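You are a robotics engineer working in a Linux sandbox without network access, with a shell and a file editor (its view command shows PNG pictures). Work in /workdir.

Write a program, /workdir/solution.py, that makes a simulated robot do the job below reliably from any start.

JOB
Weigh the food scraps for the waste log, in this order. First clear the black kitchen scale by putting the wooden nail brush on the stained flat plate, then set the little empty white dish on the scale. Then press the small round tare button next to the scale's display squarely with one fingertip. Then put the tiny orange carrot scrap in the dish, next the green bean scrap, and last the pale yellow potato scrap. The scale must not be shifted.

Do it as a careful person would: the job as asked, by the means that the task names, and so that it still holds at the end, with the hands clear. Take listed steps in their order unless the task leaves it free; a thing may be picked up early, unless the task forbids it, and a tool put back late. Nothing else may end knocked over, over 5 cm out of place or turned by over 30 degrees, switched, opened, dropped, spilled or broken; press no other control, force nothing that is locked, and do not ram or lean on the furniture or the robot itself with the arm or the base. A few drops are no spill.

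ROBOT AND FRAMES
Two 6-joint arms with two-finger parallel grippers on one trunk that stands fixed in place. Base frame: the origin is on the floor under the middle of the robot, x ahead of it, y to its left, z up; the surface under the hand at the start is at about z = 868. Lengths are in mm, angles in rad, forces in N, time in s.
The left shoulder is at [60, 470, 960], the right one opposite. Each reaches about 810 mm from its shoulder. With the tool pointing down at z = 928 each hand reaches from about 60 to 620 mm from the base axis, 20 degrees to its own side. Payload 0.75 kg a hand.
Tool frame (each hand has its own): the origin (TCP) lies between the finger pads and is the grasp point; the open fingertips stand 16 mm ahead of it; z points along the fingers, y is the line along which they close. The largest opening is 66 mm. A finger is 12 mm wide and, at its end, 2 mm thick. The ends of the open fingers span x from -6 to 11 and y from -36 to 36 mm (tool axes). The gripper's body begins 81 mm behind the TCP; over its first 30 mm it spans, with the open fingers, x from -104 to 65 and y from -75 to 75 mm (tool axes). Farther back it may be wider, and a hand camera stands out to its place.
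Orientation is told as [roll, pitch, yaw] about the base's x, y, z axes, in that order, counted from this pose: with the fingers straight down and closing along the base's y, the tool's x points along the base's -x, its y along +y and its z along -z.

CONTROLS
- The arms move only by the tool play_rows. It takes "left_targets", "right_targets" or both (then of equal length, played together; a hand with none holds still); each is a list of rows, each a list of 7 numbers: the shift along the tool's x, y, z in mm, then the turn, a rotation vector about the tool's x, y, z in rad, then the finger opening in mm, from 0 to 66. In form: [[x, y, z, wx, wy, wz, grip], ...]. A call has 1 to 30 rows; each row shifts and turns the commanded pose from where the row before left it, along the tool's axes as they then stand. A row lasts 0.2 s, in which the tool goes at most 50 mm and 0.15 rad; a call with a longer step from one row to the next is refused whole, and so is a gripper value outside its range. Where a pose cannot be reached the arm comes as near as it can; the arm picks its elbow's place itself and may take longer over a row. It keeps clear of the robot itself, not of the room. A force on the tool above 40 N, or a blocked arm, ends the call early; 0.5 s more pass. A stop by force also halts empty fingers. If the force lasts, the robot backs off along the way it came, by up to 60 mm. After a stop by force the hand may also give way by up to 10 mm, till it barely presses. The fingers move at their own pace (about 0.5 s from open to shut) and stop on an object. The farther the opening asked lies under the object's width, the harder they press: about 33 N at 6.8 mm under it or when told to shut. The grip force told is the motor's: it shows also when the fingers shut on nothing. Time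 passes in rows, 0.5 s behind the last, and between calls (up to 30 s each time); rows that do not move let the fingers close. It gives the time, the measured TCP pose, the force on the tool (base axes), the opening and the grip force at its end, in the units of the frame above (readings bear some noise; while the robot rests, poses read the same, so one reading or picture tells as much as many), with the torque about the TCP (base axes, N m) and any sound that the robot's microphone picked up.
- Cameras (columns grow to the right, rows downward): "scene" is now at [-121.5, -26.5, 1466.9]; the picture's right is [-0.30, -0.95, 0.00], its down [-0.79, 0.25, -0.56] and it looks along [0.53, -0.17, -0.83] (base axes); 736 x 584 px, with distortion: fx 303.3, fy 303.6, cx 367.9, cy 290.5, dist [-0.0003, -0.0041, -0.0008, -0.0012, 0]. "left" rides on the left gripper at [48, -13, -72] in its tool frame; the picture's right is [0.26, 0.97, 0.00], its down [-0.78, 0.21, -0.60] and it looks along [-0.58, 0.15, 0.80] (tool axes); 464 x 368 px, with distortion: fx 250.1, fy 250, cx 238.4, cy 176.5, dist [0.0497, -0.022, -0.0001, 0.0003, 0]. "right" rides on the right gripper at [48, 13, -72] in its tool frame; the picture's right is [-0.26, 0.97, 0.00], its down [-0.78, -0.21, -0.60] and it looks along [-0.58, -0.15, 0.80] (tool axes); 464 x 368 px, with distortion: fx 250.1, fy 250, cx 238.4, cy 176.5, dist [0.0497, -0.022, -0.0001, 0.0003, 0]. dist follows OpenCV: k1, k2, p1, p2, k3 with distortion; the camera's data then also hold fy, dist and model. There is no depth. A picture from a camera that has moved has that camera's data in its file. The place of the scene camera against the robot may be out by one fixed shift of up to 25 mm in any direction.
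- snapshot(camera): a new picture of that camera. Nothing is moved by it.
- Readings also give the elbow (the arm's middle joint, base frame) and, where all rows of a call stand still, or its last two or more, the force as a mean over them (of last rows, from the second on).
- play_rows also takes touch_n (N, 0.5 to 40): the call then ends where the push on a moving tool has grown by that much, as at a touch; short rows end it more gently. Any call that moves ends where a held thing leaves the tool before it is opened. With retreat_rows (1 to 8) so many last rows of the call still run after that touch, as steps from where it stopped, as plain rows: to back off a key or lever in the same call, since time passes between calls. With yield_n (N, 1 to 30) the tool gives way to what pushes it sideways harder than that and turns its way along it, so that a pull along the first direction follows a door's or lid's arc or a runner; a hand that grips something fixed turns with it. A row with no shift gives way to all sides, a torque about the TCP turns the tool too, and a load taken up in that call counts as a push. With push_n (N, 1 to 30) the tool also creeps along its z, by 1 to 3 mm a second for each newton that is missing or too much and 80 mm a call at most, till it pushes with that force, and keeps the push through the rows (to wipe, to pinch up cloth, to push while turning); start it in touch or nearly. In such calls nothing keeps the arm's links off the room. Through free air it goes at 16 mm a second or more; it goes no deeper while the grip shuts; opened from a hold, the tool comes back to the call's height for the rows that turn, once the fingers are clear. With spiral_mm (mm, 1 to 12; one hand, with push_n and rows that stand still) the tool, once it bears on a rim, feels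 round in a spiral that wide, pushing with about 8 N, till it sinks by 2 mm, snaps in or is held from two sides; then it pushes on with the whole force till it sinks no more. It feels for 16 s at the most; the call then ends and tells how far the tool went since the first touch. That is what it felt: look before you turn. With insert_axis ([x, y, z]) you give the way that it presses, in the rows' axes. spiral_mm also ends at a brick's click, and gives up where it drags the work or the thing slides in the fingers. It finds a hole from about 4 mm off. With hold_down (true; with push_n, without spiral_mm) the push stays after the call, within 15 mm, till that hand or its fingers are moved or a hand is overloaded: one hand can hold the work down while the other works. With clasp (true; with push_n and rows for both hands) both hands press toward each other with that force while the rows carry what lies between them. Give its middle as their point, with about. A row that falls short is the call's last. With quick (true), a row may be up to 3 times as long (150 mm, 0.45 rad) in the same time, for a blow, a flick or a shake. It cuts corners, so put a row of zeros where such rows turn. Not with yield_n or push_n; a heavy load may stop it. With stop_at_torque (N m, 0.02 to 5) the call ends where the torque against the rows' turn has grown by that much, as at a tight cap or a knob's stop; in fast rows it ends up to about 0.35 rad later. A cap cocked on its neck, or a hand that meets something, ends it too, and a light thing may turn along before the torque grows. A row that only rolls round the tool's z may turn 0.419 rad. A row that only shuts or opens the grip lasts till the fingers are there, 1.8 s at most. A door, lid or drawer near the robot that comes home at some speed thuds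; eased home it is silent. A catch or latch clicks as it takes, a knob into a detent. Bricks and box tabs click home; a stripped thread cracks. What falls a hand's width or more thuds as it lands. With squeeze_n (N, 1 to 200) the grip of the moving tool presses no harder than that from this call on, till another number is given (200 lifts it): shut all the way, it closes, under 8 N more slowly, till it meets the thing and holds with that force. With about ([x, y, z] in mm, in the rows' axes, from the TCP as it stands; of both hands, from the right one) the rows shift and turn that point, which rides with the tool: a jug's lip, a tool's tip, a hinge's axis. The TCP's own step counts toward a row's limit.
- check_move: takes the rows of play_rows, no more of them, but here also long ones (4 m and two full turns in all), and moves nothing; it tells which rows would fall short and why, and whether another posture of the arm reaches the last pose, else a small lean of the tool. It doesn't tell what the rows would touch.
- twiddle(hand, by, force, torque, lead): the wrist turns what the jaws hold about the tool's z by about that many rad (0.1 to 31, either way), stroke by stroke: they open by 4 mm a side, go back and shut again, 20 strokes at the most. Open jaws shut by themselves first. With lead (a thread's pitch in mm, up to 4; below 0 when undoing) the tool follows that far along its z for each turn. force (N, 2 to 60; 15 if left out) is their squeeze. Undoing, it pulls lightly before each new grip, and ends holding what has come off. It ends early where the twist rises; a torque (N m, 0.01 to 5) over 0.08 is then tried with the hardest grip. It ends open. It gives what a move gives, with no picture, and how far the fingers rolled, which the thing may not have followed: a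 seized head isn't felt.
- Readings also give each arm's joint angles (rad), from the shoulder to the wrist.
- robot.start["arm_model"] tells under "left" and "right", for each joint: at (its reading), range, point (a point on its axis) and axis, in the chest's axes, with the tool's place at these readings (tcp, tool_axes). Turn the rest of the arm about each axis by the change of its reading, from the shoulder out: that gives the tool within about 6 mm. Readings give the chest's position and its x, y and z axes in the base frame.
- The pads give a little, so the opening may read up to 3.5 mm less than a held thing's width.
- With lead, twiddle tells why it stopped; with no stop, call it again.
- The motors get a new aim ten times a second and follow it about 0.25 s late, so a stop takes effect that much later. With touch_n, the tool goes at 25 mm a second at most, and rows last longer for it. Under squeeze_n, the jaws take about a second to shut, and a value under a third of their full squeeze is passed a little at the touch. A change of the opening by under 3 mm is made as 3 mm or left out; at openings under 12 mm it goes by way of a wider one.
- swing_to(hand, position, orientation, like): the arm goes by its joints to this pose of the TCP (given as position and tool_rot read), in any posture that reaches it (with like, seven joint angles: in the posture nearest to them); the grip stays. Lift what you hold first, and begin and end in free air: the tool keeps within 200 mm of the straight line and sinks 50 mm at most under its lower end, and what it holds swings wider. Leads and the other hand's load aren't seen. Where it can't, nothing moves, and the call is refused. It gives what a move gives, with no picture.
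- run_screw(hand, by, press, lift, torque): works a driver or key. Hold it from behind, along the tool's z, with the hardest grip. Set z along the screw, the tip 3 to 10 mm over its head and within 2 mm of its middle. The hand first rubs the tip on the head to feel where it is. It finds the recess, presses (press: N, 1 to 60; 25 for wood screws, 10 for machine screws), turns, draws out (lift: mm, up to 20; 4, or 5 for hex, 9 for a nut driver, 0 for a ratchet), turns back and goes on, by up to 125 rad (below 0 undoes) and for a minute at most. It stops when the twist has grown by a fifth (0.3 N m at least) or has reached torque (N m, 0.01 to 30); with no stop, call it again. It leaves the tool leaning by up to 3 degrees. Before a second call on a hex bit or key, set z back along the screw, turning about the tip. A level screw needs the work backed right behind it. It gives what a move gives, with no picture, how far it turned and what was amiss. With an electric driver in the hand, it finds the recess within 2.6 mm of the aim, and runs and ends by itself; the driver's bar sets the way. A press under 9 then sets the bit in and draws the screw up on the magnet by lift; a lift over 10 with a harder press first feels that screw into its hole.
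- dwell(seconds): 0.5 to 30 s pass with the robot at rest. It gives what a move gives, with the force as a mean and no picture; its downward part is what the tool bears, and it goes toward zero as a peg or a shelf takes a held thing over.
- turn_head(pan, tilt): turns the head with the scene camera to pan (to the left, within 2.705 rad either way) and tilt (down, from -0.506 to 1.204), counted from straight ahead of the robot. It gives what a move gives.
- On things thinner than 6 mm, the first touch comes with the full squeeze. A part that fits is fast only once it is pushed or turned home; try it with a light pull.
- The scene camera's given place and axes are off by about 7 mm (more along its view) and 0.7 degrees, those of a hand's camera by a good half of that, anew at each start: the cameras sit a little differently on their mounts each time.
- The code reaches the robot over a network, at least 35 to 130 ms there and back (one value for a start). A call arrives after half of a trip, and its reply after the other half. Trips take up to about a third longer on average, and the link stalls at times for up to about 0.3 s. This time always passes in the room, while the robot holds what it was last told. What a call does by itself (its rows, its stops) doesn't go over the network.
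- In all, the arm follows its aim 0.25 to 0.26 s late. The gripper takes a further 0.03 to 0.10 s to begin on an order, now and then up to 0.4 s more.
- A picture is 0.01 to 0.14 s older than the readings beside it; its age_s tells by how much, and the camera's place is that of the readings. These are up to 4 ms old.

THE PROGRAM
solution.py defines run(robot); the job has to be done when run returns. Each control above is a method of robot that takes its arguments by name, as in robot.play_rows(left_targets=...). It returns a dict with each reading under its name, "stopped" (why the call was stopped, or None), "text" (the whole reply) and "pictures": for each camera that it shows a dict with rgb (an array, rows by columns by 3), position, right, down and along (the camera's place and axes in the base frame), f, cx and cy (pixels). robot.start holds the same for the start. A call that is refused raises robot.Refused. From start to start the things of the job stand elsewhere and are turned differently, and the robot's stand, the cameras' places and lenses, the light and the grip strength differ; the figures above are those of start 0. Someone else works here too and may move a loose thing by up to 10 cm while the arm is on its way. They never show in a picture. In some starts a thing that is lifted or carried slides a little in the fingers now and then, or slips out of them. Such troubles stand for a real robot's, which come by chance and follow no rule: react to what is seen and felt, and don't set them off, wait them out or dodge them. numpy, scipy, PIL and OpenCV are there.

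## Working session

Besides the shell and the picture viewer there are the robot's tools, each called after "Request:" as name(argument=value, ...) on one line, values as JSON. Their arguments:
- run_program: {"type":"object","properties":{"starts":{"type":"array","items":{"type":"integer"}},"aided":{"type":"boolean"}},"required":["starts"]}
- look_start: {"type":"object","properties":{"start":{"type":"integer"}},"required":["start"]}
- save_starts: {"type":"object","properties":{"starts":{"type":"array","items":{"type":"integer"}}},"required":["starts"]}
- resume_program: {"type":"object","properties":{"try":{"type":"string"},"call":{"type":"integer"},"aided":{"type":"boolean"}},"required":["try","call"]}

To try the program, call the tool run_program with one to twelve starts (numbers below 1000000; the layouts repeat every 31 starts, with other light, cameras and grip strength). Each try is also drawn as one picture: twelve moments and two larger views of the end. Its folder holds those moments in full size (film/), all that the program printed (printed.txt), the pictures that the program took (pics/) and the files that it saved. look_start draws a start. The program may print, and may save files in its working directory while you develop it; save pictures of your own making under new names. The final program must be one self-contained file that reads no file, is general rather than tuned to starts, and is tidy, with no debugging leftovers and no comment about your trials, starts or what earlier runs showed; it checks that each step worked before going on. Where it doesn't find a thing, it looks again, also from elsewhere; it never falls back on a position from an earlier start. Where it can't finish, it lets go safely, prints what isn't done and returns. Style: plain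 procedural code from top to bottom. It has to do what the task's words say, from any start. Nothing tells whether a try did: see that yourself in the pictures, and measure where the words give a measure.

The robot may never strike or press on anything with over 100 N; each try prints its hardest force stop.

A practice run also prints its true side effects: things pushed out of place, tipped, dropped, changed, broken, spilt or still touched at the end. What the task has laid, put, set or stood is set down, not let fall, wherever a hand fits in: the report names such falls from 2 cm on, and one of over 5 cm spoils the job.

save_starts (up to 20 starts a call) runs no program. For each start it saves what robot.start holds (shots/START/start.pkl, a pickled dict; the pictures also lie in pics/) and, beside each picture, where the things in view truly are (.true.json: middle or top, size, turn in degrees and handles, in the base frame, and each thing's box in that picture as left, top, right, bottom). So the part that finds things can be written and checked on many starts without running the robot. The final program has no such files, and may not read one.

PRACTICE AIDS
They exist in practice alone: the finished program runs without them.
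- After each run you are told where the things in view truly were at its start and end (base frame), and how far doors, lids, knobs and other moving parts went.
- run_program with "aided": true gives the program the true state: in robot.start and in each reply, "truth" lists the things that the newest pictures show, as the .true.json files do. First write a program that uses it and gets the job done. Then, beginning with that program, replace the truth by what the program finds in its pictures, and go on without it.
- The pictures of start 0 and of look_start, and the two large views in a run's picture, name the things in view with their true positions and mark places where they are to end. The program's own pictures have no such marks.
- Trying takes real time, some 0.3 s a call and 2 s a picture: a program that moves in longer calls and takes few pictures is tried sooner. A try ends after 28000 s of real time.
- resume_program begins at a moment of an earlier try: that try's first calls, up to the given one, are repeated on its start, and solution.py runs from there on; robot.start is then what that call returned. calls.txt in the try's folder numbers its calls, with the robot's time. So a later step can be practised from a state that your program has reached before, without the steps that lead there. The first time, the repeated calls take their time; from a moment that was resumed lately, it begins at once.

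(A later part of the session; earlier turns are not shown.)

```bash
cd /workdir && cat src/b_vision.py
```

```text
# ---------------------------------------------------------------- pictures

def camera_pose(picture):
    axes = np.c_[picture["right"], picture["down"], picture["along"]]
    return np.array(picture["position"], float), Rotation.from_matrix(axes).as_matrix()


def make_view(picture, position, axes, pivot=None):
    """A picture with its camera's pose; a correction of its lean turns it about the pivot."""
    rgb = picture["rgb"].astype(np.float32)
    free = np.zeros(rgb.shape[:2], np.float32)
    free[3:-3, 3:-3] = 1
    return SimpleNamespace(
        rgb=rgb, gray=cv2.GaussianBlur(rgb.mean(axis=2), (0, 0), 0.7), free=free,
        position=position, axes=axes, pivot=position if pivot is None else pivot,
        focal=np.array([picture["f"], picture.get("fy", picture["f"])], float),
        centre=np.array([picture["cx"], picture["cy"]], float),
        dist=np.array(picture.get("dist", np.zeros(5)), float))


def corrected(view, lean, shift):
    """The same view with its camera turned about the pivot and shifted."""
    rotation = turn(lean)
    return SimpleNamespace(**{**vars(view), "axes": rotation @ view.axes, "pivot": view.pivot + shift,
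                              "position": view.pivot + rotation @ (view.position - view.pivot) + shift})


def project(view, points):
    local = (np.asarray(points, float) - view.position) @ view.axes
    flat = local[..., :2] / np.maximum(local[..., 2:], 1e-3)
    x, y = np.clip(flat[..., 0], -1.3, 1.3), np.clip(flat[..., 1], -1.1, 1.1)
    k1, k2, p1, p2, k3 = view.dist
    r2 = x * x + y * y
    bent = flat * (1 + r2 * (k1 + r2 * (k2 + r2 * k3)))[..., None] + np.stack(
        [2 * p1 * x * y + p2 * (r2 + 2 * x * x), p1 * (r2 + 2 * y * y) + 2 * p2 * x * y], axis=-1)
    return np.clip(view.centre + view.focal * bent, -5000, 5000)


def sight_lines(view, pixels):
    flat = (np.asarray(pixels, float) - view.centre) / view.focal
    flat = cv2.undistortPoints(flat.reshape(-1, 1, 2), np.eye(3), view.dist).reshape(flat.shape)
    return at_height(flat, 1.0) @ view.axes.T


def on_plane(view, pixels, z):
    """Where the pixels' lines of sight meet a level plane."""
    lines = sight_lines(view, pixels)
    return view.position[:2] + lines[..., :2] * (z - view.position[2]) / np.minimum(lines[..., 2:], -0.05)


def sample(image, pixels, border=cv2.BORDER_REPLICATE):
    pixels = np.asarray(pixels, np.float32)
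    grid = pixels.reshape(-1, 1, 2) if pixels.ndim < 3 else pixels
    values = cv2.remap(image, grid, None, cv2.INTER_LINEAR, borderMode=border)
    return values.reshape(pixels.shape[:-1] + image.shape[2:])


def in_sight(view, pixels):
    return sample(view.free, pixels, cv2.BORDER_CONSTANT) > 0.99


def plane_grid(middle, span, step, yaw=0.0):
    xs, ys = (np.arange(-int(half / step), int(half / step) + 1) * step for half in span)
    return np.asarray(middle)[:2] + spin(np.stack(np.meshgrid(xs, ys, indexing="ij"), axis=-1), yaw)


def find_edges(view, points, tangents, reach, sign):
    """Seeks the strongest step in brightness across each point of a line in space.

    Returns the steps' pixels, the line's normals in the picture, and which steps are distinct.
    """
    pixels = project(view, points)
    along = project(view, points + 0.1 * tangents) - pixels
    along /= np.linalg.norm(along, axis=1, keepdims=True) + 1e-9
    normals = np.c_[-along[:, 1], along[:, 0]]
    offsets = np.arange(-reach - 1, reach + 1.1, 0.5)
    profile = sample(view.gray, pixels[:, None] + offsets[:, None] * normals[:, None])
    steps = sign * (profile[:, 4:] - profile[:, :-4])
    best = np.clip(steps.argmax(axis=1), 1, steps.shape[1] - 2)
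    before, peak, after = (steps[np.arange(len(best)), best + k] for k in (-1, 0, 1))
    fine = np.clip((before - after) / np.minimum(before - 2 * peak + after, -1e-6), -1, 1)
    found = pixels + normals * (offsets[best + 2] + 0.25 * fine)[:, None]
    distinct = (peak > 3) & (peak >= np.maximum(before, after))
    return found, normals, distinct & in_sight(view, pixels) & in_sight(view, found)


# ---------------------------------------------------------------- the fingers in a hand's picture

def finger_edges(opening):
    """Points and tangents of the straight edges that outline the two fingertips, in tool axes."""
    points, tangents = [], []
    corners = np.array([[14.7, 15.3, -15], [8.3, 2.25, 16], [8.3, 0, 16], [-1.4, 0, 16], [-17.7, 4.5, -30]])
    for side in (-1, 1):
        finger = (corners + [0, opening / 2, 0]) * [1, side, 1]
        for first, count in ((0, 14), (2, 8), (3, 14)):
            edge = finger[first + 1] - finger[first]
            points.append(finger[first] + np.linspace(0.12, 0.88, count)[:, None] * edge)
            tangents.append(np.tile(side * edge / np.linalg.norm(edge), (count, 1)))
    return np.vstack(points), np.vstack(tangents)


def fit_mount(view, opening):
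    """Corrects a hand camera's pose in tool axes till the fingers fit; also tells how well they do."""
    points, tangents = finger_edges(opening)
    normals = find_edges(view, points, tangents, 2, 1)[1]
    shifts = np.mgrid[-18:19:2, -18:19:2, -40:41:2].reshape(3, -1).T @ view.axes.T
    pixels = project(view, points - shifts[:, None])
    contrast = sample(view.gray, pixels + 5 * normals) - sample(view.gray, pixels - 5 * normals)
    guess = np.r_[0.0, 0.0, 0.0, shifts[np.clip(contrast, -40, 40).sum(axis=1).argmax()]]
    for reach in (10, 7, 5, 3, 2):
        found, normals, ok = find_edges(corrected(view, guess[:3], guess[3:]), points, tangents, reach, 1)

        def misses(v):
            return ((project(corrected(view, v[:3], v[3:]), points) - found) * normals).sum(axis=1)

        guess = least_squares(lambda v: np.r_[misses(v)[ok], v[:3] / 0.02, v[3:] / 15], guess, loss="cauchy",
                              f_scale=max(0.6, reach / 4), x_scale=[0.01] * 3 + [1] * 3, max_nfev=20).x
    fitting = ok & (np.abs(misses(guess)) < 0.6)
    return corrected(view, guess[:3], guess[3:]), fitting.reshape(2, -1).mean(axis=1).min()


def hide_fingers(view, mount, opening):
    """Marks the part of a hand's picture that the fingers cover."""
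    blade = [[8.3, 0, 16], [-1.4, 0, 16], [8.3, 2.3, 16], [-26, 7, -55], [20, 26, -42], [20, 5, -55], [-5, 35, -55]]
    knuckle = [[19, 3, -27], [27, 4, -36], [19, 21, -27], [27, 25, -36], [27, 28, -50], [20, 5, -55]]
    camera = SimpleNamespace(**{**vars(view), "position": mount[0], "axes": mount[1]})
    covered = np.zeros(view.free.shape, np.uint8)
    for side in (-1, 1):
        for part in (blade, knuckle):
            pixels = project(camera, (np.array(part) + [0, opening / 2, 0]) * [1, side, 1])
            cv2.fillConvexPoly(covered, cv2.convexHull(np.round(pixels).astype(np.int32)), 1)
    view.free[cv2.dilate(covered, np.ones((7, 7), np.uint8)) > 0] = 0


# ---------------------------------------------------------------- outlines: scale, dish and plate

def outline_candidates(view, shape, foot, middle, span, yaws, count):
    """The likeliest places and yaws of an outline, from the edge directions in a view from above."""
    step = 2.0
    size = int(np.linalg.norm(shape.points, axis=1).max() / step) + 5
    grid = plane_grid(middle, np.broadcast_to(span, 2) + size * step, step)
    pixels = project(view, at_height(grid, foot + shape.height))
    top = cv2.GaussianBlur(sample(view.gray, pixels), (0, 0), 0.7)
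    gx, gy = np.gradient(top)
    weight = cv2.erode(in_sight(view, pixels).astype(np.float32), np.ones((3, 3))) / (gx * gx + gy * gy + 6)
    field = np.dstack([(gx * gx - gy * gy) * weight, 2 * gx * gy * weight]).astype(np.float32)
    scores = []
    for yaw in yaws:
        cells = np.round(spin(shape.points, yaw) / step).astype(int) + size
        kernel = np.zeros((2 * size + 1, 2 * size + 1, 2), np.float32)
        kernel[cells[:, 0], cells[:, 1]] = heading(2 * (bearing(shape.normals.T) + yaw)).T
        scores.append(cv2.matchTemplate(field, cv2.GaussianBlur(kernel, (0, 0), 1.2), cv2.TM_CCORR))
    best, which = np.max(scores, axis=0), np.argmax(scores, axis=0)
    candidates = []
    for _ in range(count):
        i, j = np.unravel_index(best.argmax(), best.shape)
        candidates.append((grid[i + size, j + size], yaws[which[i, j]]))
        best[max(i - 4, 0):i + 5, max(j - 4, 0):j + 5] = -np.inf
    return candidates


def fit_outline(view, shape, foot, place, yaw, lean_doubt, height_doubt, reaches):
    """Fits an outline's place and yaw together with the camera's lean and height."""
    count = len(shape.points)
    guess = np.zeros(6)

    def posed(v):
        return (corrected(view, [v[3], v[4], 0], v[5] * UP),
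                at_height(place + v[:2] + spin(shape.points, yaw + v[2]), foot + shape.height))

    def misses(v):
        return ((project(*posed(v)) - found) * normals).sum(axis=1)

    for reach in reaches:
        tangents = at_height(spin(shape.normals, yaw + guess[2] + np.pi / 2), 0)
        found, normals, ok = find_edges(*posed(guess), tangents, reach, shape.outside)
        soft = max(0.5, reach / 4)

        def cost(v):
            off = misses(v)[ok] / soft
            return np.r_[np.sign(off) * np.sqrt(np.log1p(off * off)), v / doubts]

        doubts = np.array([30, 30, 0.2, lean_doubt, lean_doubt, height_doubt])
        guess = least_squares(cost, guess, x_scale=doubts, max_nfev=15).x
    seen = in_sight(view, project(*posed(guess))).sum()
    fitting = (ok & (np.abs(misses(guess)) < 0.8)).sum()
    return SimpleNamespace(place=place + guess[:2], yaw=yaw + guess[2], foot=foot,
                           lean=np.array([guess[3], guess[4], 0]), rise=guess[5], view=posed(guess)[0],
                           share=fitting / count, quality=fitting / max(seen, 1))


def find_outline(view, shape, foot, middle, span, yaws=(0.0,), lean_doubt=0.003, height_doubt=2.0, share=0.3):
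    """The best fit of an outline within span of the middle, or None."""
    reaches = (8, 6, 4, 3, 2) if lean_doubt > 0.005 else (3, 2, 2)
    fits = [fit_outline(view, shape, foot, place, yaw, lean_doubt, height_doubt, reaches)
            for place, yaw in outline_candidates(view, shape, foot, middle, span, yaws, 4)]
    best = max(fits, key=lambda fit: fit.share * fit.quality)
    return best if best.share > share and best.quality > 0.55 else None


# ---------------------------------------------------------------- colours: brush, timer and scraps

def true_colours(view):
    """The picture without its colour cast, taking the counter and the crockery as grey."""
    rgb = cv2.GaussianBlur(view.rgb, (0, 0), 0.6)
    high, low = rgb.max(axis=2), rgb.min(axis=2)
    grey = (high > 70) & (high < 250) & (high - low < 0.27 * high) & (view.free > 0)
    if grey.sum() < 300:
        return rgb
    cast = np.median(rgb[grey] / rgb[grey].mean(axis=1, keepdims=True), axis=0)
    balanced = rgb / cast.astype(np.float32)
    glare = np.clip((low - 200) / 40, 0, 1)[..., None] * np.clip((high - 240) / 12, 0, 1)[..., None]
    return balanced + glare * (balanced.mean(axis=2, keepdims=True) - balanced)


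def coloured_patches(view, hues, least_saturation):
    """Connected patches of a range of hues (in degrees), each as a mask with its window."""
    hue, saturation, value = cv2.split(cv2.cvtColor(true_colours(view), cv2.COLOR_RGB2HSV))
    mask = (((hue - hues[0]) % 360 < hues[1] - hues[0]) & (saturation > least_saturation)
            & (saturation * value > 16))
    count, labels, stats, _ = cv2.connectedComponentsWithStats(mask.astype(np.uint8))
    return [labels == k for k in range(1, count) if stats[k, cv2.CC_STAT_AREA] >= 60]


def patch_border(patch):
    contours = cv2.findContours(patch.astype(np.uint8), cv2.RETR_EXTERNAL, cv2.CHAIN_APPROX_NONE)[0]
    return max(contours, key=len)[:, 0].astype(float)


def find_timer(view):
    """The place of the red timer that stands among the scraps, or None."""
    for patch in coloured_patches(view, (-20, 12), 0.5):
        border = on_plane(view, patch_border(patch), COUNTER_Z + TIMER_HEIGHT - 8)
        place, radius = cv2.minEnclosingCircle(border.astype(np.float32))
        if 24 < radius < 45 and (np.abs(place - WORK_MIDDLE) < WORK_SPAN).all():
            return np.array(place)
    return None


def brush_silhouette(view, place, yaw, foot):
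    """The corners of the brush's wooden back as the view would show it."""
    top = foot + BRUSH_HEIGHT
    block = [at_height(place + spin(BRUSH.points * scale, yaw), z)
             for scale, z in (([0.95, 0.86], top), (1, top - 4), (1, top - BRUSH_WOOD))]
    corners = project(view, np.vstack(block))
    return corners[cv2.convexHull(corners.astype(np.float32), returnPoints=False)[:, 0]]


def find_brush(view, foot_at, middle, span):
    """Fits the brush's wooden back to the wood-coloured patches; foot_at gives what it would lie on."""
    clear = SimpleNamespace(free=cv2.erode(view.free, np.ones((3, 3))))
    fits = []
    for patch in coloured_patches(view, (16, 50), 0.27):
        border = patch_border(patch)
        foot = foot_at(on_plane(view, border.mean(axis=0), SCALE_TOP + BRUSH_HEIGHT))
        level = foot + BRUSH_HEIGHT - BRUSH_WOOD / 2
        _, sides, angle = cv2.minAreaRect(on_plane(view, border, level).astype(np.float32))
        place = on_plane(view, border.mean(axis=0), level)
        border = border[in_sight(clear, border)]
        if (np.abs(place - middle) > span).any() or not 55 < max(sides) < 400 or len(border) < 30:
            continue
        pixel = np.linalg.norm(at_height(place, level) - view.position) / view.focal[0]

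        def misses(v):
            hull = brush_silhouette(view, v[:2], v[2], foot + v[3])
            edges = np.roll(hull, -1, axis=0) - hull
            normals = np.c_[edges[:, 1], -edges[:, 0]] / (np.linalg.norm(edges, axis=1, keepdims=True) + 1e-9)
            return np.r_[(border @ normals.T - (hull * normals).sum(axis=1)).max(axis=1) * pixel, [v[3]] * 4]

        yaw = np.radians(angle) + (np.pi / 2 if sides[1] > sides[0] else 0)
        best = least_squares(misses, [*place, yaw, 0], loss="soft_l1", x_scale=[1, 1, 0.03, 1], max_nfev=40).x
        hull = np.round(brush_silhouette(view, best[:2], best[2], foot + best[3])).astype(np.int32)
        body = cv2.fillConvexPoly(np.zeros(patch.shape, np.uint8), hull, 1) > 0
        overlap = (body & patch).sum() / ((body & (view.free > 0)) | patch).sum()
        if overlap > 0.62 and (body & patch).sum() > 0.45 * cv2.contourArea(hull):
            fits.append(SimpleNamespace(place=best[:2], yaw=best[2], foot=foot + best[3], overlap=overlap))
    return max(fits, key=lambda fit: fit.overlap, default=None)


def find_scraps(view, foot_behind, middle, span):
    """All small ovals in the scraps' hues within span of the middle, the most vivid first.

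    foot_behind gives the height of what a thing seen at a pixel lies on.
    """
    rgb = true_colours(view)
    tint = (np.maximum(rgb[..., 0], rgb[..., 1]) - rgb[..., 2]) / (rgb.max(axis=2) + 25)
    vivid = rgb * np.maximum(tint, 0.01)[..., None] ** 2
    hues = cv2.cvtColor(cv2.GaussianBlur(vivid, (0, 0), 1.0), cv2.COLOR_RGB2HSV)[..., 0]
    nearest = np.argmin([np.abs(hues - np.mean(band)) for band in SCRAP_HUES.values()], axis=0)
    _, labels, stats, centres = cv2.connectedComponentsWithStats((tint > 0.13).astype(np.uint8))
    scraps = []
    for label in np.nonzero(stats[1:, cv2.CC_STAT_AREA] >= 4)[0] + 1:
        foot = foot_behind(centres[label])
        place = on_plane(view, centres[label], foot + SCRAP_MIDDLE)
        pixel = np.linalg.norm(at_height(place, foot) - view.position) / view.focal[0]
        if (np.abs(place - middle) > span).any() or stats[label, 2:4].max() * pixel > 70:
            continue
        for index, (kind, (low, high)) in enumerate(SCRAP_HUES.items()):
            part = (labels == label) & (nearest == index)
            if part.sum() < max(4, 0.15 * stats[label, cv2.CC_STAT_AREA]):
                continue
            strength = np.percentile(tint[part], 85)
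            pixels = np.argwhere(part & (tint > 0.55 * strength))[:, ::-1]
            if strength < 0.18 or len(pixels) < 4:
                continue
            spots = on_plane(view, pixels, foot + SCRAP_MIDDLE)
            lines = sight_lines(view, pixels)
            facing = lines / np.linalg.norm(lines, axis=1, keepdims=True) * pixel * view.focal[0]
            width, length = 4 * np.sqrt(np.abs(np.linalg.eigvalsh(np.cov(facing.T))[1:]))
            skew = SCRAP_MIDDLE / 2 * (place - view.position[:2]) / (view.position[2] - foot)
            axes = np.linalg.eigh(np.cov(spots.T) - np.outer(skew, skew))[1]
            hue = cv2.cvtColor(vivid[part].mean(axis=0)[None, None], cv2.COLOR_RGB2HSV)[0, 0, 0]
            if low < hue < high and 7 < length < 27 and 3.5 < width < 17 and rgb[part].max(axis=1).mean() > 20:
                scraps.append(SimpleNamespace(kind=kind, place=spots.mean(axis=0), yaw=bearing(axes[:, 1]),
                                              foot=foot, strength=strength))
                scraps[-1].hue, scraps[-1].size = hue, (length, width)  #DBG
    return sorted(scraps, key=lambda scrap: -scrap.strength)


# ---------------------------------------------------------------- the tare button and the display

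def find_button(view, middle, yaw):
    """The place of the button near the middle, by the white T on its cap, or None."""
    step = 0.4
    x, y = np.moveaxis(plane_grid([0, 0], [7, 7], step), -1, 0)
    letter = ((np.abs(x - 3.9) < 1.1) & (np.abs(y) < 4.1)) | ((np.abs(x - 0.3) < 4.7) & (np.abs(y) < 1.2))
    letter = cv2.GaussianBlur(letter.astype(np.float32), (0, 0), 0.6 / step)
    grid = plane_grid(middle, [27, 22], step, yaw)
    top = sample(view.gray, project(view, at_height(grid, BUTTON_TOP)))
    scores = cv2.matchTemplate(top, letter, cv2.TM_CCOEFF_NORMED)
    i, j = np.unravel_index(scores.argmax(), scores.shape)
    log('button score', scores.max())  #DBG
    return grid[i + len(letter) // 2, j + len(letter) // 2] if scores.max() > 0.7 else None


def text_width(view, middle, yaw):
    """How wide the display's text is, or None if it cannot be read in this view."""
    display = find_outline(view, DISPLAY, SCALE_TOP, middle, 18, (yaw,), height_doubt=8.0, share=0.6)
    if display is None:
        return None
    step = 0.5
    pixels = project(display.view, at_height(plane_grid(display.place, [6, 27.5], step, display.yaw), SCALE_TOP))
    face = sample(view.gray, pixels)
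    blank = cv2.morphologyEx(face, cv2.MORPH_CLOSE, np.ones((1, 15)), borderType=cv2.BORDER_REPLICATE)
    ink = np.percentile(1 - face / (blank + 1), 85, axis=0)
    if not in_sight(view, pixels).all() or ink.max() < 0.15:
        return None
    return step * np.ptp(np.nonzero(ink > 0.45 * ink.max())[0])
```

```bash
cd /workdir && cat src/d_job.py; cat src/zz_pinch.py trials.py
```

```text
# ---------------------------------------------------------------- the map of the counter

def on_scale(job, offset):
    return job.scale.place + spin(offset, job.scale.yaw)


def beyond_scale(job, places):
    """How far outside the scale's outline places lie; below 0 they are over it."""
    local = spin(np.asarray(places)[..., :2] - job.scale.place, -job.scale.yaw)
    return (np.abs(local) - [SCALE_LENGTH / 2, SCALE_WIDTH / 2]).max(axis=-1)


def foot_at(job, place):
    """The height of what a thing at this place would rest on."""
    if beyond_scale(job, place) < 1:
        return SCALE_TOP
    if job.plate is not None and distance(place, job.plate.place) < PLATE_RADIUS:
        return COUNTER_Z + PLATE_FLOOR
    return COUNTER_Z


def scene_view(job):
    picture = job.robot.snapshot(camera="scene")["pictures"]["scene"]
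    view = corrected(make_view(picture, *camera_pose(picture)), np.zeros(3), job.scene_shift)
    keep(view, 'scene')  #DBG
    return view


def map_scale(job):
    """Finds the scale, whose known size also corrects the scene camera's height."""
    for pan, tilt in ((0.0, 0.9), (0.3, 0.8), (-0.3, 0.8), (0.0, 1.1)):
        job.robot.turn_head(pan=pan, tilt=tilt)
        job.scale = find_outline(scene_view(job), SCALE, COUNTER_Z, WORK_MIDDLE, WORK_SPAN,
                                 np.radians(np.arange(-60, 61, 3)), height_doubt=20.0)
        if job.scale is not None:
            job.scene_shift = job.scale.rise * UP
            log('scale', job.scale.place, np.degrees(job.scale.yaw), job.scale.rise, job.scale.quality)  #DBG
            anchor(job)  #DBG
            return
    raise Trouble("the scale was not found")


def refresh_map(job, view):
    """Follows the timer and the scale, and tells if the scale no longer stands where it did."""
    timer = find_timer(view)
    job.timer = job.timer if timer is None else timer
    scale = find_outline(view, SCALE, COUNTER_Z, job.scale.place, 120,
                         job.scale.yaw + np.radians(np.arange(-30, 31, 3)), share=0.55)
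    if scale is not None and distance(scale.place, job.scale.place) > 6:
        print(f"The scale has shifted by {distance(scale.place, job.scale.place):.0f} mm.")
        job.scale = scale


def look_from(arm, place, height, back, yaw=None, slant=0.0):
    """Brings the hand's camera over the counter so that it sees the place ahead of the fingertips."""
    yaw = 0.5 * outward(arm, place) if yaw is None else yaw
    axes = tool_axes(yaw, slant * heading(yaw))
    travel(arm, within_reach(arm, at_height(place[:2] - back * heading(yaw), COUNTER_Z + height), axes), axes)
    set_jaws(arm, OPEN)
    return hand_view(arm)


def calibrate_camera(job, arm):
    """Finds how the hand's camera sits on its mount, from the fingers against the bright counter."""
    side = np.sign(arm.shoulder[1])
    best = 0.0
    for ahead, aside, height in ((30, 230, 130), (90, 200, 110), (0, 290, 110), (120, 270, 150)):
        place = job.scale.place + [ahead, side * aside]
        travel(arm, within_reach(arm, at_height(place, COUNTER_Z + height), tool_axes(0.0)), tool_axes(0.0))
        picture = arm.robot.snapshot(camera=arm.hand)["pictures"][arm.hand]
        view, quality = fit_mount(make_view(picture, *arm.told_mount), arm.width)
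        log('mount', arm.hand, quality, view.position - arm.told_mount[0], np.degrees(turn_vector(view.axes @ arm.told_mount[1].T)))  #DBG
        if quality > best:
            best, arm.mount = quality, (view.position, view.axes)
        if best > 0.85:
            break
    if best < 0.5:
        raise Trouble(f"the {arm.hand} camera does not show its fingers clearly")


def adopt(arm, fit, shift=(0.0, 0.0)):
    """Takes over the lean and height that an outline's fit has shown for this arm."""
    arm.lean = arm.lean + turn(-outward(arm, tool_pose(arm)[0]) * UP) @ fit.lean
    arm.shift = arm.shift + [shift[0], shift[1], fit.rise]
    log('adopt', arm.hand, 'q %.2f share %.2f' % (fit.quality, fit.share), 'lean', np.degrees(arm.lean), 'shift', arm.shift, 'vs truth', arm.shift + TRUE['offset'], 'dyaw', np.degrees(fit.yaw))  #DBG


def register(job, arm):
    """Ties the arm to the map by a look at the scale, leaving out what the dish hides of it."""
    for height, back, turned in ((190, 75, 0.0), (160, 60, 0.5), (210, 100, -0.5), (170, 40, 1.0)):
        yaw = outward(arm, job.scale.place)
        view = look_from(arm, job.scale.place, height, back, (0.5 + turned) * yaw)
        if job.dish is not None:
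            rim = at_height(job.dish.place + circle_outline(DISH_RADIUS + 8)[0], job.dish.foot + DISH_HEIGHT)
            cv2.fillConvexPoly(view.free, cv2.convexHull(np.round(project(view, rim)).astype(np.int32)), 0)
        fit = find_outline(view, SCALE, COUNTER_Z, job.scale.place, 70,
                           job.scale.yaw + np.radians(np.arange(-8, 9, 2)), 0.06, 10.0)
        if fit is not None and fit.share > 0.4:
            adopt(arm, fit, job.scale.place - fit.place)
            return
    raise Trouble(f"the {arm.hand} camera does not find the scale")


def search(job, find, what, near=None):
    """Looks for a thing with the scene camera, then with the hands' cameras.

    These look near a likely place, at a slant under the dish's rim, and all over the counter.
    """
    for arm in job.arms:
        park(arm)
    view = scene_view(job)
    refresh_map(job, view)
    found = find(view)
    sweep = [(np.array([ahead, job.scale.place[1] + aside]), 200, 50)
             for aside in (-230, 230, 0, -400, 400) for ahead in (400, 280, 520)]
    under_rim = [] if job.dish is None else [(job.dish.place - 140 * heading(yaw), 100, 0, yaw, 0.5)
                                             for yaw in (1.4, 0.6, 2.1, -1.4, -0.6, -2.1)]
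    for place, *pose in ([] if near is None else [(near, 200, 50)]) + sweep[:1] + under_rim + sweep[1:]:
        if found is not None:
            break
        arm = nearest_arm(job, place)
        make_room(job, arm)
        found = find(look_from(arm, place, *pose))
    if found is None:
        raise Trouble(f"the {what} was not found")
    return found


def nearest_arm(job, place):
    return min(job.arms, key=lambda arm: distance(arm.shoulder, place))


def make_room(job, arm):
    for other in job.arms:
        if other is not arm:
            park(other)


def spot_plate(job, view):
    return find_outline(view, PLATE, COUNTER_Z, WORK_MIDDLE, WORK_SPAN, lean_doubt=0.004)


def spot_dish(job, view):
    dish = find_outline(view, DISH, COUNTER_Z, WORK_MIDDLE, WORK_SPAN, lean_doubt=0.004)
    if dish is not None and beyond_scale(job, dish.place) < 0:
        return find_outline(view, DISH, SCALE_TOP, dish.place, 40, lean_doubt=0.004)
    return dish


def spot_brush(job, view, middle=WORK_MIDDLE, span=WORK_SPAN):
    return find_brush(view, lambda place: foot_at(job, place), middle, span)


def spot_scraps(job, view, middle=WORK_MIDDLE, span=WORK_SPAN):
    """The scraps in a view, leaving out the plate with its stains."""
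    def foot_behind(pixel):
        if distance(on_plane(view, pixel, job.dish.foot + DISH_HEIGHT), job.dish.place) < DISH_RADIUS - 3:
            return job.dish.foot + DISH_FLOOR
        return foot_at(job, on_plane(view, pixel, SCALE_TOP + SCRAP_MIDDLE))

    return [scrap for scrap in find_scraps(view, foot_behind, middle, span)
            if distance(scrap.place, job.plate.place) > PLATE_RADIUS]


def spot_scrap(job, view, kind, middle=WORK_MIDDLE, span=WORK_SPAN):
    return next((scrap for scrap in spot_scraps(job, view, middle, span) if scrap.kind == kind), None)


# ---------------------------------------------------------------- room for the hand

def hand_points(opening):
    """Points on the fingers, the camera and the underside of the gripper's body, in tool axes."""
    points = []
    for back in np.arange(0, 81, 8.0):
        taper = min(back, 55)
        inner, outer = 0.1 * taper, 2.5 + 0.5 * taper
        front, rear = 9 + (0.2 * back if back < 36 else 19), -2 - 0.36 * taper
        for side in (-1, 1):
            points += [[x, side * (opening / 2 + y), TIP[2] - back]
                       for x in (rear, (rear + front) / 2, front) for y in (inner, (inner + outer) / 2, outer)]
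    points += [[x, y, -62] for x in (36, 65) for y in (-25, 0, 25)]
    points += [[x, y, -81] for x in (-40, 0, 40) for y in np.linspace(-75, 75, 7)]
    points += [[x, y, -90] for x in (-104, -70) for y in (-25, 0, 25)]
    return np.array(points)


def clearance(job, position, axes, opening, posts=(), scale=True):
    """The gap between the hand at a pose and the scale, the timer and posts (place, radius, top)."""
    points = position + hand_points(opening) @ axes.T
    posts = list(posts) + ([] if job.timer is None else [(job.timer, TIMER_RADIUS, COUNTER_Z + TIMER_HEIGHT)])
    beside = [(distance(points, place) - radius, top) for place, radius, top in posts]
    if scale:
        beside.append((beyond_scale(job, points), SCALE_TOP))
    return min((np.maximum(gap, points[:, 2] - top).min() for gap, top in beside), default=100.0)


# ---------------------------------------------------------------- the brush goes on the plate

def brush_grip(brush, yaw, slant, off_middle):
    """The tool's pose on the brush's back, slanted along its length so as to reach the far plate."""
    place = brush.place - off_middle * heading(yaw)
    return at_height(place, brush.foot + BRUSH_HEIGHT - 3), tool_axes(yaw, slant * heading(yaw))


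def brush_on_plate(arm, plate, short):
    yaw = outward(arm, plate.place)
    return SimpleNamespace(place=plate.place - short * heading(yaw), yaw=yaw, foot=COUNTER_Z + PLATE_FLOOR)


def plan_brush(job, brush):
    """The arm and the least slant with which both the brush and the plate are in reach."""
    for slant, off_middle, short in ([(angle, 4, 0) for angle in np.radians([15, 20, 25, 30, 35])]
                                     + [(np.radians(40), 8 + 2 * k, 3 * k) for k in range(6)]
                                     + [(np.radians(44), 20, 15 + 5 * k) for k in range(5)]):
        plans = []
        for arm in job.arms:
            way = outward(arm, brush.place)
            yaw = way + wrap(brush.yaw - way, np.pi)
            goal = brush_on_plate(arm, job.plate, short)
            poses = brush_grip(brush, yaw, slant, off_middle), brush_grip(goal, goal.yaw, slant, off_middle)
            spare = min(spare_reach(arm, position + 30 * UP, axes) for position, axes in poses)
            plans.append(SimpleNamespace(arm=arm, yaw=yaw, slant=slant, off_middle=off_middle, spare=spare))
        plan = max(plans, key=lambda plan: plan.spare)
        if plan.spare > 0:
            return plan
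    raise Trouble("the brush or the plate is out of reach")


def take_brush(job, plan, brush):
    """Closes in on the brush by sight and grips its back; tells whether it is held."""
    arm = plan.arm
    set_jaws(arm, OPEN)
    position, axes = brush_grip(brush, plan.yaw, plan.slant, plan.off_middle)
    if not travel(arm, position - 85 * axes[:, 2], axes):
        return False
    for back in (45, 0):
        seen = spot_brush(job, hand_view(arm), brush.place, 60)
        log('brush seen', seen and (err('nail brush', seen.place), np.degrees(seen.yaw), seen.foot, seen.overlap))  #DBG
        if seen is None or distance(seen.place, brush.place) > 30 or abs(wrap(seen.yaw - plan.yaw, np.pi)) > 0.35:
            return False
        brush = seen
        position, axes = brush_grip(brush, plan.yaw + wrap(brush.yaw - plan.yaw, np.pi), plan.slant, plan.off_middle)
        if not move(arm, position - back * axes[:, 2], axes, 15.0):
            return False
    hand_view(arm)  #DBG
    set_jaws(arm, 0.0, 25.0)
    log('brush grip', arm.width, tool_pose(arm)[0] - position)  #DBG
    plan.grip_height = tool_pose(arm)[0][2] - brush.foot
    return BRUSH_WIDTH - 8 < arm.width < BRUSH_WIDTH + 6


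def put_brush(job, plan):
    """Carries the brush over the plate, following the plate if it has been moved, and sets it down."""
    arm = plan.arm
    for _ in range(3):
        goal = brush_on_plate(arm, job.plate, 0)
        position, axes = brush_grip(goal, goal.yaw, plan.slant, plan.off_middle)
        if not carry(arm, at_height(position, SCALE_TOP + 26 + plan.grip_height), axes, 20.0):
            break
        plate = spot_plate(job, scene_view(job))
        log('plate again', plate and (plate.place - job.plate.place, plate.share, plate.quality))  #DBG
        if plate is None or distance(plate.place, job.plate.place) < 15:
            break
        job.plate = plate
    hand_view(arm)  #DBG
    if holds(arm):
        set_down(arm, foot_at(job, tool_pose(arm)[0][:2]) + plan.grip_height, 25)
    hand_view(arm)  #DBG


def clear_scale(job):
    for _ in range(8):
        job.plate = search(job, lambda view: spot_plate(job, view), "plate")
        brush = search(job, lambda view: spot_brush(job, view), "brush")
        log('plate', err('used plate', job.plate.place), 'brush', err('nail brush', brush.place), 'apart', distance(brush.place, job.plate.place))  #DBG
        if distance(brush.place, job.plate.place) < 55:
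            return
        plan = plan_brush(job, brush)
        log('brush plan', plan.arm.hand, np.degrees([plan.yaw, plan.slant]), plan.off_middle, plan.spare)  #DBG
        make_room(job, plan.arm)
        if take_brush(job, plan, brush):
            put_brush(job, plan)
        let_go(plan.arm, OPEN, 60.0)
    raise Trouble("the brush does not stay on the plate")


# ---------------------------------------------------------------- the dish goes on the scale

DISH_WALL_SLANT = np.radians(27)
DISH_JAWS = 34.0
CENTRED, ON_PAN = 24.0, 41.0


def dish_grip(place, foot, way, hand_side):
    """The tool's pose astride the dish's wall, pointing down the wall and along the direction way."""
    axes = tool_axes(way + hand_side * np.pi / 2, DISH_WALL_SLANT * heading(way))
    rim = at_height(place - (DISH_RADIUS - 1.5) * heading(way), foot + DISH_HEIGHT)
    return rim - axes @ [TIP[0], 0, 2], axes


def plan_dish(job, dish):
    """The arm, and the side of the rim, with the most reach and room to spare."""
    pan = on_scale(job, PAN_PLACE)
    plans = []
    for arm in job.arms:
        side = np.sign(arm.shoulder[1])
        position, axes = dish_grip(pan, SCALE_TOP, outward(arm, pan), side)
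        spare = spare_reach(arm, position + 20 * UP, axes)
        for swing in np.radians([0, 20, -20, 40, -40, 60, -60]):
            way = outward(arm, dish.place) + swing
            position, axes = dish_grip(dish.place, dish.foot, way, side)
            room = clearance(job, position, axes, DISH_JAWS, [(job.plate.place, PLATE_RADIUS, COUNTER_Z + PLATE_HEIGHT)])
            reach = min(spare, spare_reach(arm, position + 45 * UP, axes))
            plans.append(SimpleNamespace(arm=arm, way=way, side=side, reach=reach,
                                         merit=min(reach, 30) + 3 * min(room, 12) - 5 * abs(swing) + 0.02 * reach))
    plan = max(plans, key=lambda plan: plan.merit)
    if plan.reach < -20:
        raise Trouble("the dish or the scale is out of reach")
    return plan


def take_dish(job, plan, dish):
    """Closes in on the dish by sight and grips its wall; tells whether it is held."""
    arm = plan.arm
    set_jaws(arm, DISH_JAWS)
    position, axes = dish_grip(dish.place, dish.foot, plan.way, plan.side)
    if not travel(arm, position - 110 * axes[:, 2] + 25 * axes[:, 0], axes):
        return False
    seen = find_outline(hand_view(arm), DISH, dish.foot, dish.place, 50, lean_doubt=0.03, height_doubt=6.0)
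    log('dish seen', seen and (err('tablet dish', seen.place), seen.share))  #DBG
    if seen is None or distance(seen.place, dish.place) > 30:
        return False
    dish = seen
    adopt(arm, dish)
    position, axes = dish_grip(dish.place, dish.foot, plan.way, plan.side)
    if not move(arm, position - 40 * axes[:, 2], axes, 12.0):
        return False
    seen = find_outline(hand_view(arm), DISH, dish.foot, dish.place, 50, lean_doubt=0.008, share=0.17)
    log('dish still', seen and (seen.place - dish.place, seen.share))  #DBG
    if seen is None or distance(seen.place, dish.place) > 11:
        return False
    if not move(arm, position - 5 * axes[:, 2], axes, 12.0) or feel_down(arm, position[2], position[2] + 1):
        return False
    hand_view(arm)  #DBG
    set_jaws(arm, 0.0)
    log('dish grip', arm.width, (tool_pose(arm)[0] - position) @ axes)  #DBG
    plan.hold = (tool_pose(arm)[0] - at_height(dish.place, dish.foot), axes)
    return holds(arm) and arm.width < 14


def put_dish(job, plan):
    arm, (offset, axes) = plan.arm, plan.hold
    pan = on_scale(job, PAN_PLACE)
    swing = turn(wrap(outward(arm, pan) - plan.way) * UP)
    carry(arm, at_height(pan, SCALE_TOP + 32) + swing @ offset, swing @ axes, 18.0)
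    hand_view(arm); scene_view(job); log('dish carried', TRUE['now'].get('tablet dish'))  #DBG
    if holds(arm):
        over_scale = distance(tool_pose(arm)[0] - swing @ offset, pan) < SCALE_LENGTH / 2
        set_down(arm, (SCALE_TOP if over_scale else COUNTER_Z) + offset[2], 3)
    hand_view(arm); log('dish set', TRUE['now'].get('tablet dish'))  #DBG


def set_dish(job, leeway):
    """Sees to it that the dish stands within leeway of the pan's middle; tells whether it had to act."""
    for attempt in range(8):
        job.dish = search(job, lambda view: spot_dish(job, view), "dish", job.dish and job.dish.place)
        log('dish', err('tablet dish', job.dish.place), job.dish.foot, 'off pan', distance(job.dish.place, on_scale(job, PAN_PLACE)))  #DBG
        if distance(job.dish.place, on_scale(job, PAN_PLACE)) < leeway:
            return attempt > 0
        plan = plan_dish(job, job.dish)
        log('dish plan', plan.arm.hand, np.degrees(plan.way), plan.reach)  #DBG
        make_room(job, plan.arm)
        if take_dish(job, plan, job.dish):
            put_dish(job, plan)
        let_go(plan.arm, 22.0, 50.0)
    raise Trouble("the dish does not stay on the scale")



def _test(robot):
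    job = SimpleNamespace(robot=robot, arms=[make_arm(robot, hand) for hand in ("left", "right")],
                          scene_shift=np.zeros(3), scale=None, plate=None, dish=None, timer=None)
    get_ready(job)
    job.plate = search(job, lambda view: spot_plate(job, view), "plate")
    job.dish = search(job, lambda view: spot_dish(job, view), "dish")
    arm = job.arms[1]
    rng = np.random.default_rng(int(job.scale.place[0] * 100))
    scraps = {s.kind: s for s in spot_scraps(job, scene_view(job))}
    done = 0
    for trial in range(400):
        if done >= NTRIALS or not scraps: break
        kind = rng.choice(list(scraps))
        scrap = scraps[kind]
        slant = np.radians(rng.choice(SLANTS)); askew = np.radians(rng.choice(ASKEWS))
        def options(scrap):
            posts = crockery_posts(job) + scrap_posts([s for k, s in scraps.items() if k != kind])
            out = []
            for yaw in (scrap.yaw + askew, scrap.yaw - askew, scrap.yaw + askew + np.pi, scrap.yaw - askew + np.pi):
                roll = wrap(yaw - outward(arm, scrap.place))
                position, axes = pinch_pose(scrap.place, scrap.foot, yaw, slant)
                if abs(roll) < 2.1 and spare_reach(arm, position + 45 * UP, axes) > 0 and clearance(job, position, axes, SCRAP_JAWS, posts) > 7:
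                    out.append((abs(roll), outward(arm, scrap.place) + roll))
            return sorted(out)
        if not options(scrap): continue
        if getattr(scrap, 'stale', True):
            seen = spot_scrap(job, look_from(arm, scrap.place, 125, 0), kind, scrap.place, 150)
            if seen is None:
                del scraps[kind]; continue
            scrap = scraps[kind] = seen; scrap.stale = False
            if not options(scrap): continue
        yaw = options(scrap)[0][1]
        want = rng.uniform(*WANT); press = rng.choice(PRESS); squeeze = float(rng.choice(SQUEEZE))
        plan = SimpleNamespace(arm=arm, kind=kind, pinch=SimpleNamespace(yaw=yaw, slant=slant), drift=(want + 7 * max(slant - 0.2, 0)) * heading(yaw))
        set_jaws(arm, SCRAP_JAWS)
        scrap.stale = True
        seen = scrap
        for _ in range(3):
            seen = straddle_scrap(job, plan, seen); ease_off(arm)
            close_up = seen and spot_scrap(job, hand_view(arm), kind, seen.place, 25)
            if close_up is None: break
            along, across = (spin((pinch_pose(s.place, s.foot, yaw, slant)[0] - tool_pose(arm)[0])[:2], -yaw) for s in (seen, close_up))
            if abs(along[0]) < 2.2 and abs(across[1]) < 3.5 or _ == 2: break
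            rise(arm, tool_pose(arm)[0][2] + 16, 12.0)
        if close_up is not None:
            before = np.array(TRUE['now'][kind + ' scrap']['centre'])
            log('YAWS', np.degrees([wrap(scrap.yaw - yaw, np.pi), wrap(seen.yaw - yaw, np.pi), wrap(close_up.yaw - yaw, np.pi)]), str(TRUE['now'][kind + ' scrap']), np.degrees(yaw))
            ws = []
            for opening in ((20.5, 17.3, 14.1, 10.9, 7.7) if press == 1 else (7.7,)):
                arm.opening = opening; play(arm, [arm.aim] * 2, squeeze_n=squeeze); ws.append(arm.width)
            set_jaws(arm, 0.0, squeeze)
            w0 = arm.width; log('WS', ws, w0)
            hand_view(arm)
            after = np.array(TRUE['now'][kind + ' scrap']['centre'])
            position, axes = tool_pose(arm)
            w1 = w2 = 0
            if w0 > 3:
                rise(arm, position[2] + 40, 12.0); w1 = arm.width
                if w1 > 3:
                    move(arm, position + 10 * UP, axes, 8.0); w2 = arm.width
                    if w2 > 3 and feel_down(arm, position[2] + 8, position[2] - 8): ease_off(arm)
            log('TRIAL', kind, 'slant %.0f ask %.0f press %.0f sq %.1f a %.1f a2 %.1f c %.1f w0 %.1f w1 %.1f w2 %.1f moved %.1f pic %d' % (np.degrees(slant), np.degrees(abs(wrap(yaw - scrap.yaw, np.pi))), press, squeeze, along[0], across[0], across[1], w0, w1, w2, (after - before)[:2] @ heading(yaw), len(KEPT) - 1))
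            done += 1
        set_jaws(arm, SCRAP_JAWS)
        rise(arm, TRAVEL_Z, 25.0)
    print('trials', done)
_run = _test
NTRIALS, SLANTS, ASKEWS, WANT, PRESS, SQUEEZE = 40, [0, 0, 18, 30, -20], [0, 25, 45, 65, 90], (-1, 1), [1, 1, 2], [4]
import sys,glob,numpy as np,cv2
T=[]
for d in sorted(sum([glob.glob(f'runs/{a}*') for a in sys.argv[1:]],[])):
    for l in open(d+'/log.txt'):
        if ' TRIAL ' in l:
            p=l.split();i=p.index('TRIAL');t={k:float(v) for k,v in zip(p[i+2::2],p[i+3::2])};t['kind']=p[i+1];t['run']=d[5:];T.append(t)
for sl in sorted({t['slant'] for t in T}):
  for lo,hi in((0,15),(15,35),(35,55),(55,75),(75,91)):
    for pr in sorted({(t['press'],t['sq']) for t in T}):
        S=sorted([t for t in T if t['slant']==sl and lo<=t['ask']<hi and (t['press'],t['sq'])==pr],key=lambda t:t['a'])
        if S: print('sl%3d ask%2d p%d q%.0f:'%(sl,lo,*pr),' '.join('%.1f%s'%(t['a'],('+' if t['w2']>3 else 'D' if t['w1']>3 else 'L' if t['w0']>3 else 'X')+('(%.0f)'%t['moved'] if t['w2']<=3 else '['+t['kind'][0]+'%.0f]'%t['w2'])) for t in S))
```

Request:
run_program(starts=[23,15,27,30], aided=true)

```text
start 23: the program ran to its end; ended at 1371 s after 1293 calls; force stops 0; side effects: none; picture: runs/022_start23/film.png
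truly, at the start (base frame, mm): nail brush middle [315.0, -99.0, 903.0], turned -86.0 degrees; used plate middle [583.0, -85.0, 878.0], turned 177.0 degrees; tablet dish middle [416.0, 121.0, 883.0], turned -158.0 degrees; kitchen scale pan top [315.0, -99.0, 886.0], turned -86.0 degrees; kitchen scale tare button middle [215.0, -161.0, 887.0], slid to -0.0 (shut 0.0, open 2.0); bean scrap middle [413.0, -293.0, 871.0], turned -28.0 degrees; potato scrap middle [442.0, -405.0, 871.0], turned -124.0 degrees; kitchen scale middle [297.0, -100.0, 877.0], turned -86.0 degrees; dial middle [290.0, -385.0, 916.0], turned to 0.0 degrees (shut 0.0, open 355.0); kitchen timer middle [290.0, -385.0, 885.0], turned -90.0 degrees; fork middle [749.0, -490.0, 890.0], turned 20.0 degrees; main switch middle [809.0, 396.0, 941.0], turned to 0.0 degrees (shut 0.0, open 90.0)
truly, at the end (base frame, mm): nail brush middle [315.0, -99.0, 903.0], turned -86.0 degrees; used plate middle [583.0, -85.0, 878.0], turned 177.0 degrees; tablet dish middle [416.0, 121.0, 883.0], turned -158.0 degrees; kitchen scale pan top [315.0, -99.0, 886.0], turned -86.0 degrees; kitchen scale tare button middle [215.0, -161.0, 887.0], slid to -0.0 (shut 0.0, open 2.0); bean scrap middle [423.0, -160.0, 871.0], turned 138.0 degrees; kitchen scale middle [297.0, -100.0, 877.0], turned -86.0 degrees; dial middle [290.0, -385.0, 916.0], turned to 0.0 degrees (shut 0.0, open 355.0); kitchen timer middle [290.0, -385.0, 885.0], turned -90.0 degrees; fork middle [749.0, -490.0, 890.0], turned 20.0 degrees; fork middle [840.0, -377.0, 893.0], turned 69.0 degrees; fork middle [891.0, -358.0, 890.0], turned 144.0 degrees; slotted spoon middle [780.0, -602.0, 890.0], turned -105.0 degrees; large wooden board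 middle [855.0, -518.0, 874.0], turned -90.0 degrees
truly, parts that move: kitchen scale tare button slides from 0 (shut) to 2 (open) mm: -0 at the start, -0 to -0 on the way, -0 at the end; dial turns from 0 (shut) to 355 (open) degrees: 0 at the start, 0 to 0 on the way, 0 at the end; main switch turns from 0 (shut) to 90 (open) degrees: 0 at the start, 0 to 0 on the way, 0 at the end; top bench drawer unit drawer slides from 0 (shut) to 475 (open) mm: 0 at the start, 0 to 0 on the way, 0 at the end; second bench drawer unit drawer slides from 0 (shut) to 475 (open) mm: 0 at the start, 0 to 0 on the way, 0 at the end; left bench cupboard door turns from 0 (shut) to 108 (open) degrees: 0 at the start, 0 to 0 on the way, 0 at the end
trials 27

start 15: the program ran to its end; ended at 1944 s after 1799 calls; force stops 0; side effects: none; picture: runs/022_start15/film.png
truly, at the start (base frame, mm): nail brush middle [360.0, -45.0, 903.0], turned -105.0 degrees; used plate middle [591.0, -65.0, 878.0], turned 178.0 degrees; tablet dish middle [416.0, 175.0, 883.0], turned 100.0 degrees; kitchen scale pan top [360.0, -45.0, 886.0], turned -105.0 degrees; kitchen scale tare button middle [246.0, -72.0, 887.0], slid to -0.0 (shut 0.0, open 2.0); carrot scrap middle [269.0, -211.0, 871.0], turned -81.0 degrees; bean scrap middle [356.0, -282.0, 871.0], turned -136.0 degrees; potato scrap middle [408.0, -309.0, 871.0], turned 111.0 degrees; kitchen scale middle [343.0, -40.0, 877.0], turned -105.0 degrees; dial middle [290.0, -352.0, 916.0], turned to 0.0 degrees (shut 0.0, open 355.0); kitchen timer middle [290.0, -352.0, 885.0], turned -90.0 degrees; top bench drawer unit drawer middle [468.0, 200.0, 744.0], slid to 0.0 (shut 0.0, open 475.0)
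truly, at the end (base frame, mm): nail brush middle [360.0, -45.0, 903.0], turned -105.0 degrees; used plate middle [591.0, -65.0, 878.0], turned 178.0 degrees; tablet dish middle [416.0, 175.0, 883.0], turned 100.0 degrees; kitchen scale pan top [360.0, -45.0, 886.0], turned -105.0 degrees; kitchen scale tare button middle [246.0, -72.0, 887.0], slid to -0.0 (shut 0.0, open 2.0); carrot scrap middle [215.0, -73.0, 871.0], turned 8.0 degrees; bean scrap middle [370.0, -294.0, 871.0], turned -50.0 degrees; kitchen scale middle [343.0, -40.0, 877.0], turned -105.0 degrees; dial middle [290.0, -352.0, 916.0], turned to 0.0 degrees (shut 0.0, open 355.0); kitchen timer middle [290.0, -352.0, 885.0], turned -90.0 degrees; fork middle [749.0, -457.0, 890.0], turned 20.0 degrees
truly, parts that move: kitchen scale tare button slides from 0 (shut) to 2 (open) mm: -0 at the start, -0 to -0 on the way, -0 at the end; dial turns from 0 (shut) to 355 (open) degrees: 0 at the start, 0 to 0 on the way, 0 at the end; top bench drawer unit drawer slides from 0 (shut) to 475 (open) mm: 0 at the start, 0 to 0 on the way, 0 at the end; second bench drawer unit drawer slides from 0 (shut) to 475 (open) mm: 0 at the start, 0 to 0 on the way, 0 at the end; left bench cupboard door turns from 0 (shut) to 108 (open) degrees: 0 at the start, 0 to 0 on the way, 0 at the end
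trials 40

start 27: the program ran to its end; ended at 2288 s after 2152 calls; force stops 0; side effects: none; picture: runs/022_start27/film.png
truly, at the start (base frame, mm): nail brush middle [300.0, 41.0, 903.0], turned -94.0 degrees; used plate middle [597.0, 110.0, 878.0], turned -60.0 degrees; tablet dish middle [311.0, 342.0, 883.0], turned -79.0 degrees; kitchen scale pan top [300.0, 41.0, 886.0], turned -94.0 degrees; kitchen scale tare button middle [193.0, -7.0, 887.0], slid to -0.0 (shut 0.0, open 2.0); carrot scrap middle [420.0, -186.0, 871.0], turned -108.0 degrees; bean scrap middle [421.0, -116.0, 871.0], turned 38.0 degrees; potato scrap middle [394.0, -76.0, 871.0], turned -152.0 degrees; kitchen scale middle [282.0, 42.0, 877.0], turned -94.0 degrees; dial middle [290.0, -216.0, 916.0], turned to 0.0 degrees (shut 0.0, open 355.0); kitchen timer middle [290.0, -216.0, 885.0], turned -90.0 degrees; top bench drawer unit drawer middle [468.0, 300.0, 744.0], slid to 0.0 (shut 0.0, open 475.0)
truly, at the end (base frame, mm): nail brush middle [300.0, 41.0, 903.0], turned -94.0 degrees; used plate middle [597.0, 110.0, 878.0], turned -60.0 degrees; tablet dish middle [311.0, 342.0, 883.0], turned -79.0 degrees; kitchen scale pan top [300.0, 41.0, 886.0], turned -94.0 degrees; kitchen scale tare button middle [193.0, -7.0, 887.0], slid to -0.0 (shut 0.0, open 2.0); carrot scrap middle [405.0, -86.0, 871.0], turned -104.0 degrees; bean scrap middle [417.0, -118.0, 871.0], turned 54.0 degrees; potato scrap middle [417.0, -101.0, 871.0], turned -116.0 degrees; kitchen scale middle [282.0, 42.0, 877.0], turned -94.0 degrees; dial middle [290.0, -216.0, 916.0], turned to 0.0 degrees (shut 0.0, open 355.0); kitchen timer middle [290.0, -216.0,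 885.0], turned -90.0 degrees
truly, parts that move: kitchen scale tare button slides from 0 (shut) to 2 (open) mm: -0 at the start, -0 to -0 on the way, -0 at the end; dial turns from 0 (shut) to 355 (open) degrees: 0 at the start, 0 to 0 on the way, 0 at the end; top bench drawer unit drawer slides from 0 (shut) to 475 (open) mm: 0 at the start, 0 to 0 on the way, 0 at the end; second bench drawer unit drawer slides from 0 (shut) to 475 (open) mm: 0 at the start, 0 to 0 on the way, 0 at the end; left bench cupboard door turns from 0 (shut) to 108 (open) degrees: 0 at the start, 0 to 0 on the way, 0 at the end
trials 40

start 30: the program ran to its end; ended at 2130 s after 1940 calls; force stops 0; side effects: none; picture: runs/022_start30/film.png
truly, at the start (base frame, mm): nail brush middle [320.0, -8.0, 903.0], turned -76.0 degrees; used plate middle [550.0, 23.0, 878.0], turned 3.0 degrees; tablet dish middle [325.0, 232.0, 883.0], turned 42.0 degrees; kitchen scale pan top [320.0, -8.0, 886.0], turned -76.0 degrees; kitchen scale tare button middle [232.0, -86.0, 887.0], slid to -0.0 (shut 0.0, open 2.0); carrot scrap middle [298.0, -179.0, 871.0], turned -161.0 degrees; bean scrap middle [464.0, -237.0, 871.0], turned 2.0 degrees; potato scrap middle [318.0, -142.0, 871.0], turned 85.0 degrees; kitchen scale middle [303.0, -12.0, 877.0], turned -76.0 degrees; dial middle [261.0, -280.0, 916.0], turned to 0.0 degrees (shut 0.0, open 355.0); kitchen timer middle [261.0, -280.0, 885.0], turned -90.0 degrees; top bench drawer unit drawer middle [468.0, 200.0, 744.0], slid to 0.0 (shut 0.0, open 475.0)
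truly, at the end (base frame, mm): nail brush middle [320.0, -8.0, 903.0], turned -76.0 degrees; used plate middle [550.0, 23.0, 878.0], turned 3.0 degrees; tablet dish middle [325.0, 232.0, 883.0], turned 42.0 degrees; kitchen scale pan top [320.0, -8.0, 886.0], turned -76.0 degrees; kitchen scale tare button middle [232.0, -86.0, 887.0], slid to -0.0 (shut 0.0, open 2.0); carrot scrap middle [329.0, -202.0, 871.0], turned -20.0 degrees; bean scrap middle [411.0, -271.0, 871.0], turned -141.0 degrees; potato scrap middle [220.0, -145.0, 871.0], turned 89.0 degrees; kitchen scale middle [303.0, -12.0, 877.0], turned -76.0 degrees; dial middle [261.0, -280.0, 916.0], turned to 0.0 degrees (shut 0.0, open 355.0); kitchen timer middle [261.0, -280.0, 885.0], turned -90.0 degrees; fork middle [719.0, -385.0, 890.0], turned 20.0 degrees
truly, parts that move: kitchen scale tare button slides from 0 (shut) to 2 (open) mm: -0 at the start, -0 to -0 on the way, -0 at the end; dial turns from 0 (shut) to 355 (open) degrees: 0 at the start, 0 to 0 on the way, 0 at the end; top bench drawer unit drawer slides from 0 (shut) to 475 (open) mm: 0 at the start, 0 to 0 on the way, 0 at the end; second bench drawer unit drawer slides from 0 (shut) to 475 (open) mm: 0 at the start, 0 to 0 on the way, 0 at the end; left bench cupboard door turns from 0 (shut) to 108 (open) degrees: 0 at the start, 0 to 0 on the way, 0 at the end
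trials 40
```

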